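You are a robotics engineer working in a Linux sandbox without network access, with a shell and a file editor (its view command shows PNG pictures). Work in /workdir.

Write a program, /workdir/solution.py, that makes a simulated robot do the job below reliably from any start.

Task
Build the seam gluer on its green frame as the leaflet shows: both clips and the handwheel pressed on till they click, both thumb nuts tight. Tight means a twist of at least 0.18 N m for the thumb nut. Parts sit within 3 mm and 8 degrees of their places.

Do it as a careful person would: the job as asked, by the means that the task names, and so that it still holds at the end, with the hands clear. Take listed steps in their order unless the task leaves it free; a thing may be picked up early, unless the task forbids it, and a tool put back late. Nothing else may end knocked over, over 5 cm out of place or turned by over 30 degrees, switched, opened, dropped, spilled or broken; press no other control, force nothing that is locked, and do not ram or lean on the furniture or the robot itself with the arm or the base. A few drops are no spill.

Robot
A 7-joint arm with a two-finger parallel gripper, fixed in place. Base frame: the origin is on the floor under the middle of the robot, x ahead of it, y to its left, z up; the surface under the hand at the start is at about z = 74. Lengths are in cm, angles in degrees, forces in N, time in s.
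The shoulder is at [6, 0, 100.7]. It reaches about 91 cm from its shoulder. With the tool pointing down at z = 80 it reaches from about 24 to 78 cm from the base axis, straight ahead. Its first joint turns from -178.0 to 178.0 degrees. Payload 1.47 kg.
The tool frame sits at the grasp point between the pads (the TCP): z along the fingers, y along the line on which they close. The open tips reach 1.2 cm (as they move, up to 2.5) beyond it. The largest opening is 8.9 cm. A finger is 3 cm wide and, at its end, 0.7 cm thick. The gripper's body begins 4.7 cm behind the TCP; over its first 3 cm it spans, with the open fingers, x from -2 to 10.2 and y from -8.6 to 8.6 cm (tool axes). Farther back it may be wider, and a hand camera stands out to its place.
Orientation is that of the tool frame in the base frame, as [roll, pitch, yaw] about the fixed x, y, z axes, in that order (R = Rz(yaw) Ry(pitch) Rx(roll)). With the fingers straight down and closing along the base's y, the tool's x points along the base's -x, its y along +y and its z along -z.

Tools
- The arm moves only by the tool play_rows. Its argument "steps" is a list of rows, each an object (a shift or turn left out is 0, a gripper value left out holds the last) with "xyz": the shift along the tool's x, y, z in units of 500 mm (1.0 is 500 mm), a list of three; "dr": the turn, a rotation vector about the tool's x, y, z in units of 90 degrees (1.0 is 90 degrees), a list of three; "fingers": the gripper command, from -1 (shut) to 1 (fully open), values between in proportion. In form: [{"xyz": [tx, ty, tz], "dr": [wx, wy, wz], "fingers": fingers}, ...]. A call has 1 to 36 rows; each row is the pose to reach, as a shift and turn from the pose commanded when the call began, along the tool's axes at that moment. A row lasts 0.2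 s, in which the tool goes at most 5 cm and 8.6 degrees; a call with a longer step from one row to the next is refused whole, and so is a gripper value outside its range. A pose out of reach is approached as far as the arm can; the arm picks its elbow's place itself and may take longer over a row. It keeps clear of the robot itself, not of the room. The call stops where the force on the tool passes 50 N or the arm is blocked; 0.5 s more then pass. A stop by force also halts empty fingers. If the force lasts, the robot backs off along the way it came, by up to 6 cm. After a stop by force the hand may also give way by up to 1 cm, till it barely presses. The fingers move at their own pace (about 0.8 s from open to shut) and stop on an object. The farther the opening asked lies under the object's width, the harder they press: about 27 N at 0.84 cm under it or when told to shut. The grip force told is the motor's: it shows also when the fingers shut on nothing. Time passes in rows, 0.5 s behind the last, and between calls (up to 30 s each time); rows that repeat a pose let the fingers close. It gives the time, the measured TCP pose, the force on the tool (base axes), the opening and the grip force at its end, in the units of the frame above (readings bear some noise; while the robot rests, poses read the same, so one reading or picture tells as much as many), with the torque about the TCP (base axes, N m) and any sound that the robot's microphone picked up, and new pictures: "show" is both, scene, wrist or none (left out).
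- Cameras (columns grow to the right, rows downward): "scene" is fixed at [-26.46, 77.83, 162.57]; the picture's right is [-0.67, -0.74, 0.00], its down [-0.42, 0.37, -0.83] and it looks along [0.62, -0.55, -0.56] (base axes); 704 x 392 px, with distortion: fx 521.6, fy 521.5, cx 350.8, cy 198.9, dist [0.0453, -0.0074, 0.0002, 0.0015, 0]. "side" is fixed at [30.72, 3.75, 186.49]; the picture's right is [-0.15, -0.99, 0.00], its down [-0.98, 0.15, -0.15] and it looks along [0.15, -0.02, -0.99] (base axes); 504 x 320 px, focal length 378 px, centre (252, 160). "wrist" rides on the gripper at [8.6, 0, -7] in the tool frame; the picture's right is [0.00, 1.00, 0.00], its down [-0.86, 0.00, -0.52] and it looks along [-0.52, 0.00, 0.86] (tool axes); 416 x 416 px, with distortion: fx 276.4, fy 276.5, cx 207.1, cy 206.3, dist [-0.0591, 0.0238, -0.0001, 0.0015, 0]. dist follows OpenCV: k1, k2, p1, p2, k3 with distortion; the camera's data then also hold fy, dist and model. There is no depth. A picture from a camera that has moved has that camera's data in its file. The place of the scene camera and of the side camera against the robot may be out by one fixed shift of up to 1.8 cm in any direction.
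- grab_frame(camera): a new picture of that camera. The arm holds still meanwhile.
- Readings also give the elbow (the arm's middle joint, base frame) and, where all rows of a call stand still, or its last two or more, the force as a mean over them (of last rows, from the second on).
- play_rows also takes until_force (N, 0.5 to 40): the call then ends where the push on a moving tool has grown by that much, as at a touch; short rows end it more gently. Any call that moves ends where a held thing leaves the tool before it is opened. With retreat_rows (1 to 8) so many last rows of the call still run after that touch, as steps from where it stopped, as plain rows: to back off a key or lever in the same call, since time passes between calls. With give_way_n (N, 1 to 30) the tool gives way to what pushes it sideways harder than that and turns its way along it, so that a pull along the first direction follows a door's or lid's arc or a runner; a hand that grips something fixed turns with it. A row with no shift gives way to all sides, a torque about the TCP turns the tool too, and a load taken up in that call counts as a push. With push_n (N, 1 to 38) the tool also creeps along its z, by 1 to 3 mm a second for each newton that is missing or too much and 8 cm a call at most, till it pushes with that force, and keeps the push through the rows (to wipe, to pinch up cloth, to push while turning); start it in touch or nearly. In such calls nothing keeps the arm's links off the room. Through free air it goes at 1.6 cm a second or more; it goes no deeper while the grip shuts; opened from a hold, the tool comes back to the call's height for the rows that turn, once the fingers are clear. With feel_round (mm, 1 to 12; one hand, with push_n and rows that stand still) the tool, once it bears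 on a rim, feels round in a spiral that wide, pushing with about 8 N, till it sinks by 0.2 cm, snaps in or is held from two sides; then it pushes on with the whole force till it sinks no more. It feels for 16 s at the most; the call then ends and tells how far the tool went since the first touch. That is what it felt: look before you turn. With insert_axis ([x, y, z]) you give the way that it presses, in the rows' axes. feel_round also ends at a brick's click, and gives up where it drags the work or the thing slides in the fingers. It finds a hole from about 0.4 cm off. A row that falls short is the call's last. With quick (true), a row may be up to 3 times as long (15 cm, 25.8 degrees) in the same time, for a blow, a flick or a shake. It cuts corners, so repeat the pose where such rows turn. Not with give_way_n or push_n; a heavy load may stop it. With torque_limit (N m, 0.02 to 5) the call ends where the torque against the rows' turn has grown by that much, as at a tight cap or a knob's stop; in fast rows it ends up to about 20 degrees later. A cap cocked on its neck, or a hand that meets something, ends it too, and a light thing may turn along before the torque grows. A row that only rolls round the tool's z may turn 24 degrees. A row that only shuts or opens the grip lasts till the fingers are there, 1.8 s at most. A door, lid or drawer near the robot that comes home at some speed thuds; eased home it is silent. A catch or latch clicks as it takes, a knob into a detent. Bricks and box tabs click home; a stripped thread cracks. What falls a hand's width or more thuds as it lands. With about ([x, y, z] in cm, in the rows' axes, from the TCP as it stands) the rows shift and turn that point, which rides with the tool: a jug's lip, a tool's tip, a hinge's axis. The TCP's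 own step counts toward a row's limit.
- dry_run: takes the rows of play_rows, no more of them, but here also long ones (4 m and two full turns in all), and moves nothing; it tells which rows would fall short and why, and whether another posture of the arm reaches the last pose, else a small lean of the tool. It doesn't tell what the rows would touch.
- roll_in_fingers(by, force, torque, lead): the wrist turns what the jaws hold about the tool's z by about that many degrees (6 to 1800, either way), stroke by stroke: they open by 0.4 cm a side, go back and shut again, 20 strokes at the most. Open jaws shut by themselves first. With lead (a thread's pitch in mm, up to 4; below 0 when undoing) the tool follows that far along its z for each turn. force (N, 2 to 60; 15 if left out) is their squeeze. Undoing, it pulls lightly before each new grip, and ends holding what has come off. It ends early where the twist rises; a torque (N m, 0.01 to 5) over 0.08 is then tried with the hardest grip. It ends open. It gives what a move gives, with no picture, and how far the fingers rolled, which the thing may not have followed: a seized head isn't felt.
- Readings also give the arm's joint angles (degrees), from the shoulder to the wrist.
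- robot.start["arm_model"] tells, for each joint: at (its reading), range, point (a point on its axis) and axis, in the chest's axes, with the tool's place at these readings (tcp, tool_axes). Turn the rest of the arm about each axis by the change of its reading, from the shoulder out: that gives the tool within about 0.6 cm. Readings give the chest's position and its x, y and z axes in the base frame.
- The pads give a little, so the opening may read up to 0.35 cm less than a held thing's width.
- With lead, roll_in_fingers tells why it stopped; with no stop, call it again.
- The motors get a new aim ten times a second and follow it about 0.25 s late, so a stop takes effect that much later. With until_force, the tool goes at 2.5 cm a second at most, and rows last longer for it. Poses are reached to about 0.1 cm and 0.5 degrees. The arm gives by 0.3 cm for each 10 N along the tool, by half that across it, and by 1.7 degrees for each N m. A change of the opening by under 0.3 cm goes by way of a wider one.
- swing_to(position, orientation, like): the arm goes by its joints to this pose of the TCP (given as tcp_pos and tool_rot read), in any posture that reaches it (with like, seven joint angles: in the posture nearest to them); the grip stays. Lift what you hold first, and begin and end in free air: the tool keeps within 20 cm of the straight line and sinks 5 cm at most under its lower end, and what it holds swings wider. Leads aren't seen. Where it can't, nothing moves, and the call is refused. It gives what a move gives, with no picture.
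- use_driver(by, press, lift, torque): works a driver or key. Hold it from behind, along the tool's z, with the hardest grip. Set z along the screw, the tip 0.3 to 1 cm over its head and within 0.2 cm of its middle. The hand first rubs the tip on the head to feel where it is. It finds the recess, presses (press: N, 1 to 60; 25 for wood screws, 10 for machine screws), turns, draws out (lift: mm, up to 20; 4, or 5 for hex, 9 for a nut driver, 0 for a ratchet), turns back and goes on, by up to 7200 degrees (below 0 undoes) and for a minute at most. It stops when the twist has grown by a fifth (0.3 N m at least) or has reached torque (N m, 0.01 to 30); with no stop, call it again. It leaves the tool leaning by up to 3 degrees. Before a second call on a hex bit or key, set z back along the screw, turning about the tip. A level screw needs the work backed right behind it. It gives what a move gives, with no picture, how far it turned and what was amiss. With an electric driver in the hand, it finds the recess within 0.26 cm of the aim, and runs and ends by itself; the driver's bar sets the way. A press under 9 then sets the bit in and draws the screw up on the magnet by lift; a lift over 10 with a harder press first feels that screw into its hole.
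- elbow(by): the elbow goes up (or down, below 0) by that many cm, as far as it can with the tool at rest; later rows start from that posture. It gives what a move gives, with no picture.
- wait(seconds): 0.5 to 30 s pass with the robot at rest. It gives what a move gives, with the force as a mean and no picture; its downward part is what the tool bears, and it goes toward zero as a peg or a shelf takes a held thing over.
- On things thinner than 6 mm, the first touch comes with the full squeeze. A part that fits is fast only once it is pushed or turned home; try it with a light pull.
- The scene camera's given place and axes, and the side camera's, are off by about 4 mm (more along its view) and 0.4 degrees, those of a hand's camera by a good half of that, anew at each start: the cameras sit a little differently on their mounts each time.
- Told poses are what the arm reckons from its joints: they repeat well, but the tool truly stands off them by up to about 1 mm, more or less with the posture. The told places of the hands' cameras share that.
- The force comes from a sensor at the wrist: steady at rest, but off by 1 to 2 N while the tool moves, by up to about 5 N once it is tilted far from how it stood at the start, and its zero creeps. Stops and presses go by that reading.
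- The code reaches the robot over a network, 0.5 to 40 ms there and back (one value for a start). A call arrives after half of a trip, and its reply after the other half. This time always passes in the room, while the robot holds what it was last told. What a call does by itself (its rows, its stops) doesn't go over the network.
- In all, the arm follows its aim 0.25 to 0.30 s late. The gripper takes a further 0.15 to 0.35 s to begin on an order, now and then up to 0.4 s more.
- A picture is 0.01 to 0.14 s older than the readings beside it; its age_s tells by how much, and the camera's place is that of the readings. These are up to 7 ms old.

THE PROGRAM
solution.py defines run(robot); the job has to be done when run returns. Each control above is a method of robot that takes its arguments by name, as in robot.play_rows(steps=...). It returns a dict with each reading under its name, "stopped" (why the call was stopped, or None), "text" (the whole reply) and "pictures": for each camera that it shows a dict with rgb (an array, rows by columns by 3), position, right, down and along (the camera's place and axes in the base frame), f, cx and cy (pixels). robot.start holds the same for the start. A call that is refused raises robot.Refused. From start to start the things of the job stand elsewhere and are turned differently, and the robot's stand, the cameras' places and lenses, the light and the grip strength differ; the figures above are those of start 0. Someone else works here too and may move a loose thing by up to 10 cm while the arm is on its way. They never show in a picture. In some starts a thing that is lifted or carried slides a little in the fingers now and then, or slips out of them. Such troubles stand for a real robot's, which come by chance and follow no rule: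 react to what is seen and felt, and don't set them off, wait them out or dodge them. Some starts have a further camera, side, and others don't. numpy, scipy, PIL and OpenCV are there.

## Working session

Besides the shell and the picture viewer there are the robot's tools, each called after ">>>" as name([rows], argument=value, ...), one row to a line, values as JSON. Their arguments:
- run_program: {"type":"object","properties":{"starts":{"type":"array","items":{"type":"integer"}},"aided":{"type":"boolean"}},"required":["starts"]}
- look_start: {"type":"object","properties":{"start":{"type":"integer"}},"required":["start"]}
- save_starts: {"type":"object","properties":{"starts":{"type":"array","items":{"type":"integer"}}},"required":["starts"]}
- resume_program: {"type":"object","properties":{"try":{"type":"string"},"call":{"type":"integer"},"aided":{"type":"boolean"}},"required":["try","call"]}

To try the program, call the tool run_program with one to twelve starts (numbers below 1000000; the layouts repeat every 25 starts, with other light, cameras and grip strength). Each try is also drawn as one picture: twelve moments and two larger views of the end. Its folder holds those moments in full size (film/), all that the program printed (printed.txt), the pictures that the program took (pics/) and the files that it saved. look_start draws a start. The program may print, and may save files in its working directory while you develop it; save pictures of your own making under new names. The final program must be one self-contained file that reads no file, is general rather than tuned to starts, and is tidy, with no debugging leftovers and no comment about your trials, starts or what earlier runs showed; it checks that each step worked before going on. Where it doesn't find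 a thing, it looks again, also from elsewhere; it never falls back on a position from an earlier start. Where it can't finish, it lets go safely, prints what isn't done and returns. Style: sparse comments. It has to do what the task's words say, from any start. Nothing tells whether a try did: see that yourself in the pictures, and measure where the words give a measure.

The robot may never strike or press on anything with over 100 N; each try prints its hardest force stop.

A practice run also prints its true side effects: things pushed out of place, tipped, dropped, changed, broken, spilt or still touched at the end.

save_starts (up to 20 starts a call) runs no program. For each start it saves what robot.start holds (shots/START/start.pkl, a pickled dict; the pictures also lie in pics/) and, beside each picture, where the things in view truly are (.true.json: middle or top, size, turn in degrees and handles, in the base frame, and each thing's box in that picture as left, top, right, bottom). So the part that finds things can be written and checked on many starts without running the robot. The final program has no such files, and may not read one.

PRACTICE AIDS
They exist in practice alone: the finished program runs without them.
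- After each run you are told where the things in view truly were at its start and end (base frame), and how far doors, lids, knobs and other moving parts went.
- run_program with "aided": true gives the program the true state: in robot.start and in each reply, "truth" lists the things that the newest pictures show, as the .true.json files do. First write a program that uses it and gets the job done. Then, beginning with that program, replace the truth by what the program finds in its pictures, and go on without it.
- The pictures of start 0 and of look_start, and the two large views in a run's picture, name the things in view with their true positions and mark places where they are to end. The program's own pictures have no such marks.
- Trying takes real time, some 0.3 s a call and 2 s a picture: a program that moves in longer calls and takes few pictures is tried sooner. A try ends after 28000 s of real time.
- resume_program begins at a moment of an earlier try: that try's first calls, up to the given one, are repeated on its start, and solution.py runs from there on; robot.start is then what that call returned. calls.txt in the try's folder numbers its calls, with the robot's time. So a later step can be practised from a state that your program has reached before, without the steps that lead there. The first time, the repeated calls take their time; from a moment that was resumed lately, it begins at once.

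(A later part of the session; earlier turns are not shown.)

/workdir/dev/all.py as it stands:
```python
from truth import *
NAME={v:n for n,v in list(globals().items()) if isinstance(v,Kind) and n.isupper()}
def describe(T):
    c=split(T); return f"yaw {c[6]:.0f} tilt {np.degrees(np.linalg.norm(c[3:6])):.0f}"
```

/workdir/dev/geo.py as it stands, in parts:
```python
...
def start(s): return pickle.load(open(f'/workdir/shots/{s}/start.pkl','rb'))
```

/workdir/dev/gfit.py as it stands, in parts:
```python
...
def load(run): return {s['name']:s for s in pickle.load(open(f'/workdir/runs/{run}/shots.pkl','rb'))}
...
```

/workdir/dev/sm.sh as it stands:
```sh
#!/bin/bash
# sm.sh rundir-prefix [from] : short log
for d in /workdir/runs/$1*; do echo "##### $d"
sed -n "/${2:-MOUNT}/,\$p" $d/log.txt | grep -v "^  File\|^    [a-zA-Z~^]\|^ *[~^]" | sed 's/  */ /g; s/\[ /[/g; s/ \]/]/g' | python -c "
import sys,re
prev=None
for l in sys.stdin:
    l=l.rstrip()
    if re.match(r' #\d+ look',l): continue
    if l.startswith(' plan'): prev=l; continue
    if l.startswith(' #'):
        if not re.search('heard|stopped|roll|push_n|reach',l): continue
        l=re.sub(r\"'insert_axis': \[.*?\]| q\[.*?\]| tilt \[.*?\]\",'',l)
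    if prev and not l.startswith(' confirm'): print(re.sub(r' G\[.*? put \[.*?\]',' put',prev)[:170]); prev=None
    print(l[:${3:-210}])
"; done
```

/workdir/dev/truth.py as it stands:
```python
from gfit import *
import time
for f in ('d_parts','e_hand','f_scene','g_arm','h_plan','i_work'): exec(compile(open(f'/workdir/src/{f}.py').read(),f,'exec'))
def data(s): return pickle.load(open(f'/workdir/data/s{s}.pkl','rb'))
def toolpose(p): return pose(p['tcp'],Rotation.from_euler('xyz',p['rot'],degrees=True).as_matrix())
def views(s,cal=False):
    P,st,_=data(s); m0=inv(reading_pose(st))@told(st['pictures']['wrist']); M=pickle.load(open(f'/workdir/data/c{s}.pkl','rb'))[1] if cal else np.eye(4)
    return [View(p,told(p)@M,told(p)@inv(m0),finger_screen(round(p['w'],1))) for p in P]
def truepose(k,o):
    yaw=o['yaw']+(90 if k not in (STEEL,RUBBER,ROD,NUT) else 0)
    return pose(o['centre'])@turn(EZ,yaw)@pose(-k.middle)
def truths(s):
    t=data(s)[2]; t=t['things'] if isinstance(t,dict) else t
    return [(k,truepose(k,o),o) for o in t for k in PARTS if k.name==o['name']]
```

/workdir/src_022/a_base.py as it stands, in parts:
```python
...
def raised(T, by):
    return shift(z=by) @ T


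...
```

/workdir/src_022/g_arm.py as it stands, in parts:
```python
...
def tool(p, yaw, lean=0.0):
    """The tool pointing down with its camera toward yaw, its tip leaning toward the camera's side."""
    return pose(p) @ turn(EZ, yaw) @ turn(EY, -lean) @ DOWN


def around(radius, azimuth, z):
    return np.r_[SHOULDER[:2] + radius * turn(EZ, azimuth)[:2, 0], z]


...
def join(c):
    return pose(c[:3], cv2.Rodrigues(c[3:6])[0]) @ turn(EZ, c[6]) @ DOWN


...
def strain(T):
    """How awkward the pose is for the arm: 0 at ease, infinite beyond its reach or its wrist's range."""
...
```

```bash
cd /workdir; bash dev/sm.sh 022_start0 "MOUNT LOW" 170 | grep -v "aim ->\|inspect ok" | head -24;  grep -n -B12 -A3 "out of reach" runs/022_start0/log.txt | cut -c1-260 | head -40
```

```text
##### /workdir/runs/022_start0
== MOUNT LOW (0, -7.42, 4.0) after call 48 real 225 robot 100
 confirm 0.75 moved [-0.03 -0.03 -0.03] 0.5 T-E [0.06 0.02 0.05]
 plan LOW at [36.64 4.88 74.85] cost 3.0 pick [-20.35 11.57 3.81] yaw -5.6 tilt [0. -0.] w1.92 put yaw 0.0 tilt [-0. -0.] drop 0.3 direct
 #56 t122 play 11 -> [0.08 -7.49 18.11] yaw 0.2 F[-0.2 0.1 -0.2] w0.00 heard: thud | stopped in row 11: the held thing left the tool; the commanded pose is now the measur
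 MISHAP a move fell short (stopped in row 11: the held thing left the tool; the commanded pose is now the measured one)
 LOOK FOR LOW
 stray [-9.54 1.5 1.05] r[-0.4 0.4 -3.4] 0.74 T-E [0.03 -0.02 0.]; [13.82 6.37 2.91] r[-102. 36.3 91.1] 0.26 ;
 stray [-9.5 1.51 1.03] r[0. -0.3 -3.5] 0.73 T-E [0. -0.02 0.02]; [1.6 -22.42 1.8] r[127.9 -126.7 -0.] 0.39 ;
 confirm 0.66 moved [-0.07 0.01 -0.09] 0.3 T-E [0.07 -0.03 0.11]
 plan LOW at [47.43 -5.17 75.79] cost 4.5 pick [-10.28 1.56 4.9] yaw -3.2 tilt [-0.3 -6.3] w1.92 put yaw 0.0 tilt [0. -6.] drop 0.2 direct
 held 0.60 slid [-0.03 -0.01 -0.] 0.0 | firm [-0.06 -0.02 -0.01] | loose 0.64 [0.04 -0.02 -0.11] 1.5 T-E [0.1 0.02 0.19]
 inspect ASTRAY 0.61 free 0.74 [-0.37 0.08 0.62] 15.8 T-E [-0.01 0. 0.05]
== MOUNT LOW (0, 7.42, 4.0) after call 90 real 358 robot 206
 confirm 0.73 moved [-0.04 0.04 -0.03] 0.3 T-E [-0.05 0.01 0.05]
 plan LOW at [81.65 21.29 74.85] NONE
 DRAG LOW
 #99 t221 play 16 {'until_force': 3} -> [23.61 27.64 4.23] yaw 105.7 F[-0.2 -0.4 1.5] w0.00 stopped in row 13: '
 confirm 0.76 moved [-0.42 -0.09 -0.] 0.7 T-E [0.07 -0.04 0.05]
 plan LOW at [68.43 21.24 74.85] cost 3.0 pick [11.44 27.91 3.81] yaw 23.5 tilt [0. 0.] w1.92 put yaw 0.0 tilt [-0. -0.] drop 0.3 direct
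 held 0.64 slid [-0.02 -0.02 -0.] 0.0 | firm [-0.05 -0.04 -0.] | loose 0.65 [0.02 -0.04 -0.06] 1.0 T-E [0.03 -0.03 0.07]
== MOUNT STEEL (0, 0, 5.8) after call 118 real 442 robot 284
 confirm 0.56 moved [-0.06 0.02 0.04] 0.1 T-E [-0.03 -0.02 0.01]
 plan STEEL at [49.43 -31.28 77.49] cost 1.2 pick [-7.59 -23.49 5.39] yaw -90.0 tilt [-0.2 0.] w4.43 put yaw -90.0 tilt [-0. -0.] drop 0.0 direct
319-   #215 t453 play 10  -> [28.38 28.39 11.06] yaw 74.1 tilt [-12.3 -43. ] F[-0.9 -0.1  0.4] w0.00 q[-19 -24  27 -30] 
320-   #216 t456 play 12 {'until_force': 6} -> [28.4  28.3   5.07] yaw 74.1 tilt [-12.3 -43. ] F[-1.   0.2  0.7] w0.00 q[-21 -25  24 -26] 
321-   #217 t460 play 16 {'until_force': 3} -> [28.43 28.37  4.14] yaw 74.1 tilt [-12.3 -43.1] F[-0.9  0.5  1.3] w0.00 q[-21 -25  23 -26] stopped in row 13: '
322-   #218 t461 play 4  -> [28.42 28.34  4.14] yaw 74.1 tilt [-12.4 -43.4] F[-1.4 -0.1  4.1] w0.00 q[-21 -25  23 -26] 
323-   #219 t467 play 26 {'until_force': 14} -> [15.43 28.31  3.47] yaw 74.1 tilt [-12.3 -43.1] F[-0.5  0.2  0.4] w0.00 q[-40 -34   4  -6] 
324-   #220 t468 play 5  -> [15.39 28.31 10.47] yaw 74.1 tilt [-12.3 -43.1] F[-0.4  0.2  0.5] w0.00 q[-38 -34  10 -12] 
325-   #221 t471 play 8  -> [15.39 28.29 19.48] yaw 74.1 tilt [-12.3 -43.1] F[-0.7 -0.1  0.5] w0.00 q[-34 -33  20 -20] 
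326-  plan BLOCK at [74.63 20.39 74.99] cost 2.1 pick [17.64 27.06  3.64] yaw -71.6 tilt [ 0. -0.] w1.92 G[0.   0.   3.64] put [ 0.    7.42 13.31] yaw 0.0 tilt [-0. -0.] drop 0.0 direct
327-   #222 t477 play 26  -> [17.64 27.11 10.66] yaw -71.5 tilt [-0.   0.1] F[-0.3 -0.2  0.3] w5.48 q[-25  24  82  82] 
328-   #223 look
329-  confirm LOST
330-  MISHAP the black pressure block isn't where it was
331:   #224 t479 play 8  -> [17.54 27.12 13.13] yaw -71.5 tilt [0.1 0. ] F[-0.3 -0.2  0. ] w5.48 q[-20  19  87  84] out of reach, approached as far as the arm can: row 3 (row 3: the arm is stretched; short by 0.9 cm and 0.0 degrees)
332-  LOOK FOR BLOCK
333-   #225 t482 play 13  -> [10.38 15.08 21.45] yaw -6.7 tilt [ -3.3 -27.8] F[-0.2 -0.2  0.3] w8.88 q[-23  -5  27  20] 
334-   #226 look
```

```bash
cd /workdir/dev; export OMP_NUM_THREADS=1; cat > m1.py <<'E'
from all import *
print('rows: radius, lean; columns: direction in which the tip points, from the azimuth 0..180 step 15')
for r in (36,42,48,54,60):
    for lean in (38,-38,52,70):
        print(r,f'{lean:4d}',' '.join(f'{min(strain(raised(tool(around(r,0,77),d+(180 if lean<0 else 0),lean),0))+strain(raised(tool(around(r,0,77),d+(180 if lean<0 else 0),lean),7)),99):4.1f}'.replace('99.0','   -') for d in range(0,181,15)))
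E
python m1.py; grep -h "joints allow" -r ../runs/022_start0/calls.txt | head -2; python - <<'E'
import pickle
s=pickle.load(open('/workdir/shots/0/start.pkl','rb')); print([j['range'] for j in s['arm_model']['joints']] if 'joints' in s['arm_model'] else s['arm_model'])
E
```

```text
rows: radius, lean; columns: direction in which the tip points, from the azimuth 0..180 step 15
36   38    -    -    -    -  0.0  0.0  0.0  0.5  1.2  2.0  2.8    -    -
36  -38    -    -    -    -  1.3  0.5  0.0  0.0  0.0  0.0  0.0  0.0  0.0
36   52    -    -    -    -  0.0  0.0  0.0  0.5  1.2  2.0  2.8    -    -
36   70    -    -    -  0.0  0.0  0.0  0.0  0.5  1.2  2.0  2.8    -    -
42   38    -    -    -    -  0.0  0.0  0.0  0.5  1.2  2.0  2.8    -    -
42  -38    -    -    -    -  1.3  0.5  0.0  0.0  0.0  0.0  0.0  0.0  0.0
42   52    -    -    -    -  0.0  0.0  0.0  0.5  1.2  2.0  2.8    -    -
42   70    -    -    -    -  0.0  0.0  0.0  0.5  1.2  2.0  2.8    -    -
48   38    -    -    -  0.0  0.0  0.0  0.0  0.5  1.2  2.0  2.8    -    -
48  -38    -    -    -  2.0  1.3  0.5  0.0  0.0  0.0  0.0  0.0  0.0  0.0
48   52    -    -    -    -  0.0  0.0  0.0  0.5  1.2  2.0  2.8    -    -
48   70    -    -    -    -  0.0  0.0  0.0  0.5  1.2  2.6    -    -    -
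54   38    -    -    -  0.0  0.0  0.0  0.0  0.5  1.2  2.0  2.8    -    -
54  -38    -    -    -  2.0  1.3  0.5  0.0  0.0  0.0  0.0  0.0  0.9  1.9
54   52    -    -    -    -  0.0  0.0  0.0  0.5  1.2  4.1    -    -    -
54   70    -    -    -    -  0.0  0.0  0.0  0.5  4.1    -    -    -    -
60   38    -    -    -  0.0  0.0  0.0  0.0  0.5  1.2    -    -    -    -
60  -38    -    -    -  2.0  1.3  0.5  0.0  0.0  0.0    -    -    -    -
60   52    -    -    -  0.0  0.0  0.0  0.0  0.5    -    -    -    -    -
60   70    -    -    -    -  0.0  0.0  0.0    -    -    -    -    -    -
{'at': [-30.17, -11.04, -10.72, 102.21, -2.04, 88.65, 139.36], 'range': [[-175.0, 175.0], [-116.0, 118.0], [-175.0, 175.0], [-3.0, 181.0], [-175.0, 175.0], [-95.0, 178.0], [-175.0, 175.0]], 'point': [[6.0, 0.0, 0.0], [6.0, 0.0, 0.0], [1.15, 2.82, 28.76], [5.03, -0.57, 29.75], [30.97, -23.2, 36.68], [30.97, -23.2, 36.68], [36.74, -28.15, 26.98]], 'axis': [[0.0, 0.0, 1.0], [0.5026, 0.8645, 0.0], [-0.1656, 0.0963, 0.9815], [0.6517, 0.7577, 0.0356], [0.7585, -0.6513, -0.0236], [0.6514, 0.7587, 0.0001], [0.0, 0.0001, -1.0]], 'slides': [False, False, False, False, False, False, False], 'tcp': [36.74, -28.15, 12.0], 'tool_axes': [[-1.0, 0.0002, 0.0], [0.0002, 1.0, 0.0001], [0.0, 0.0001, -1.0]]}
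```

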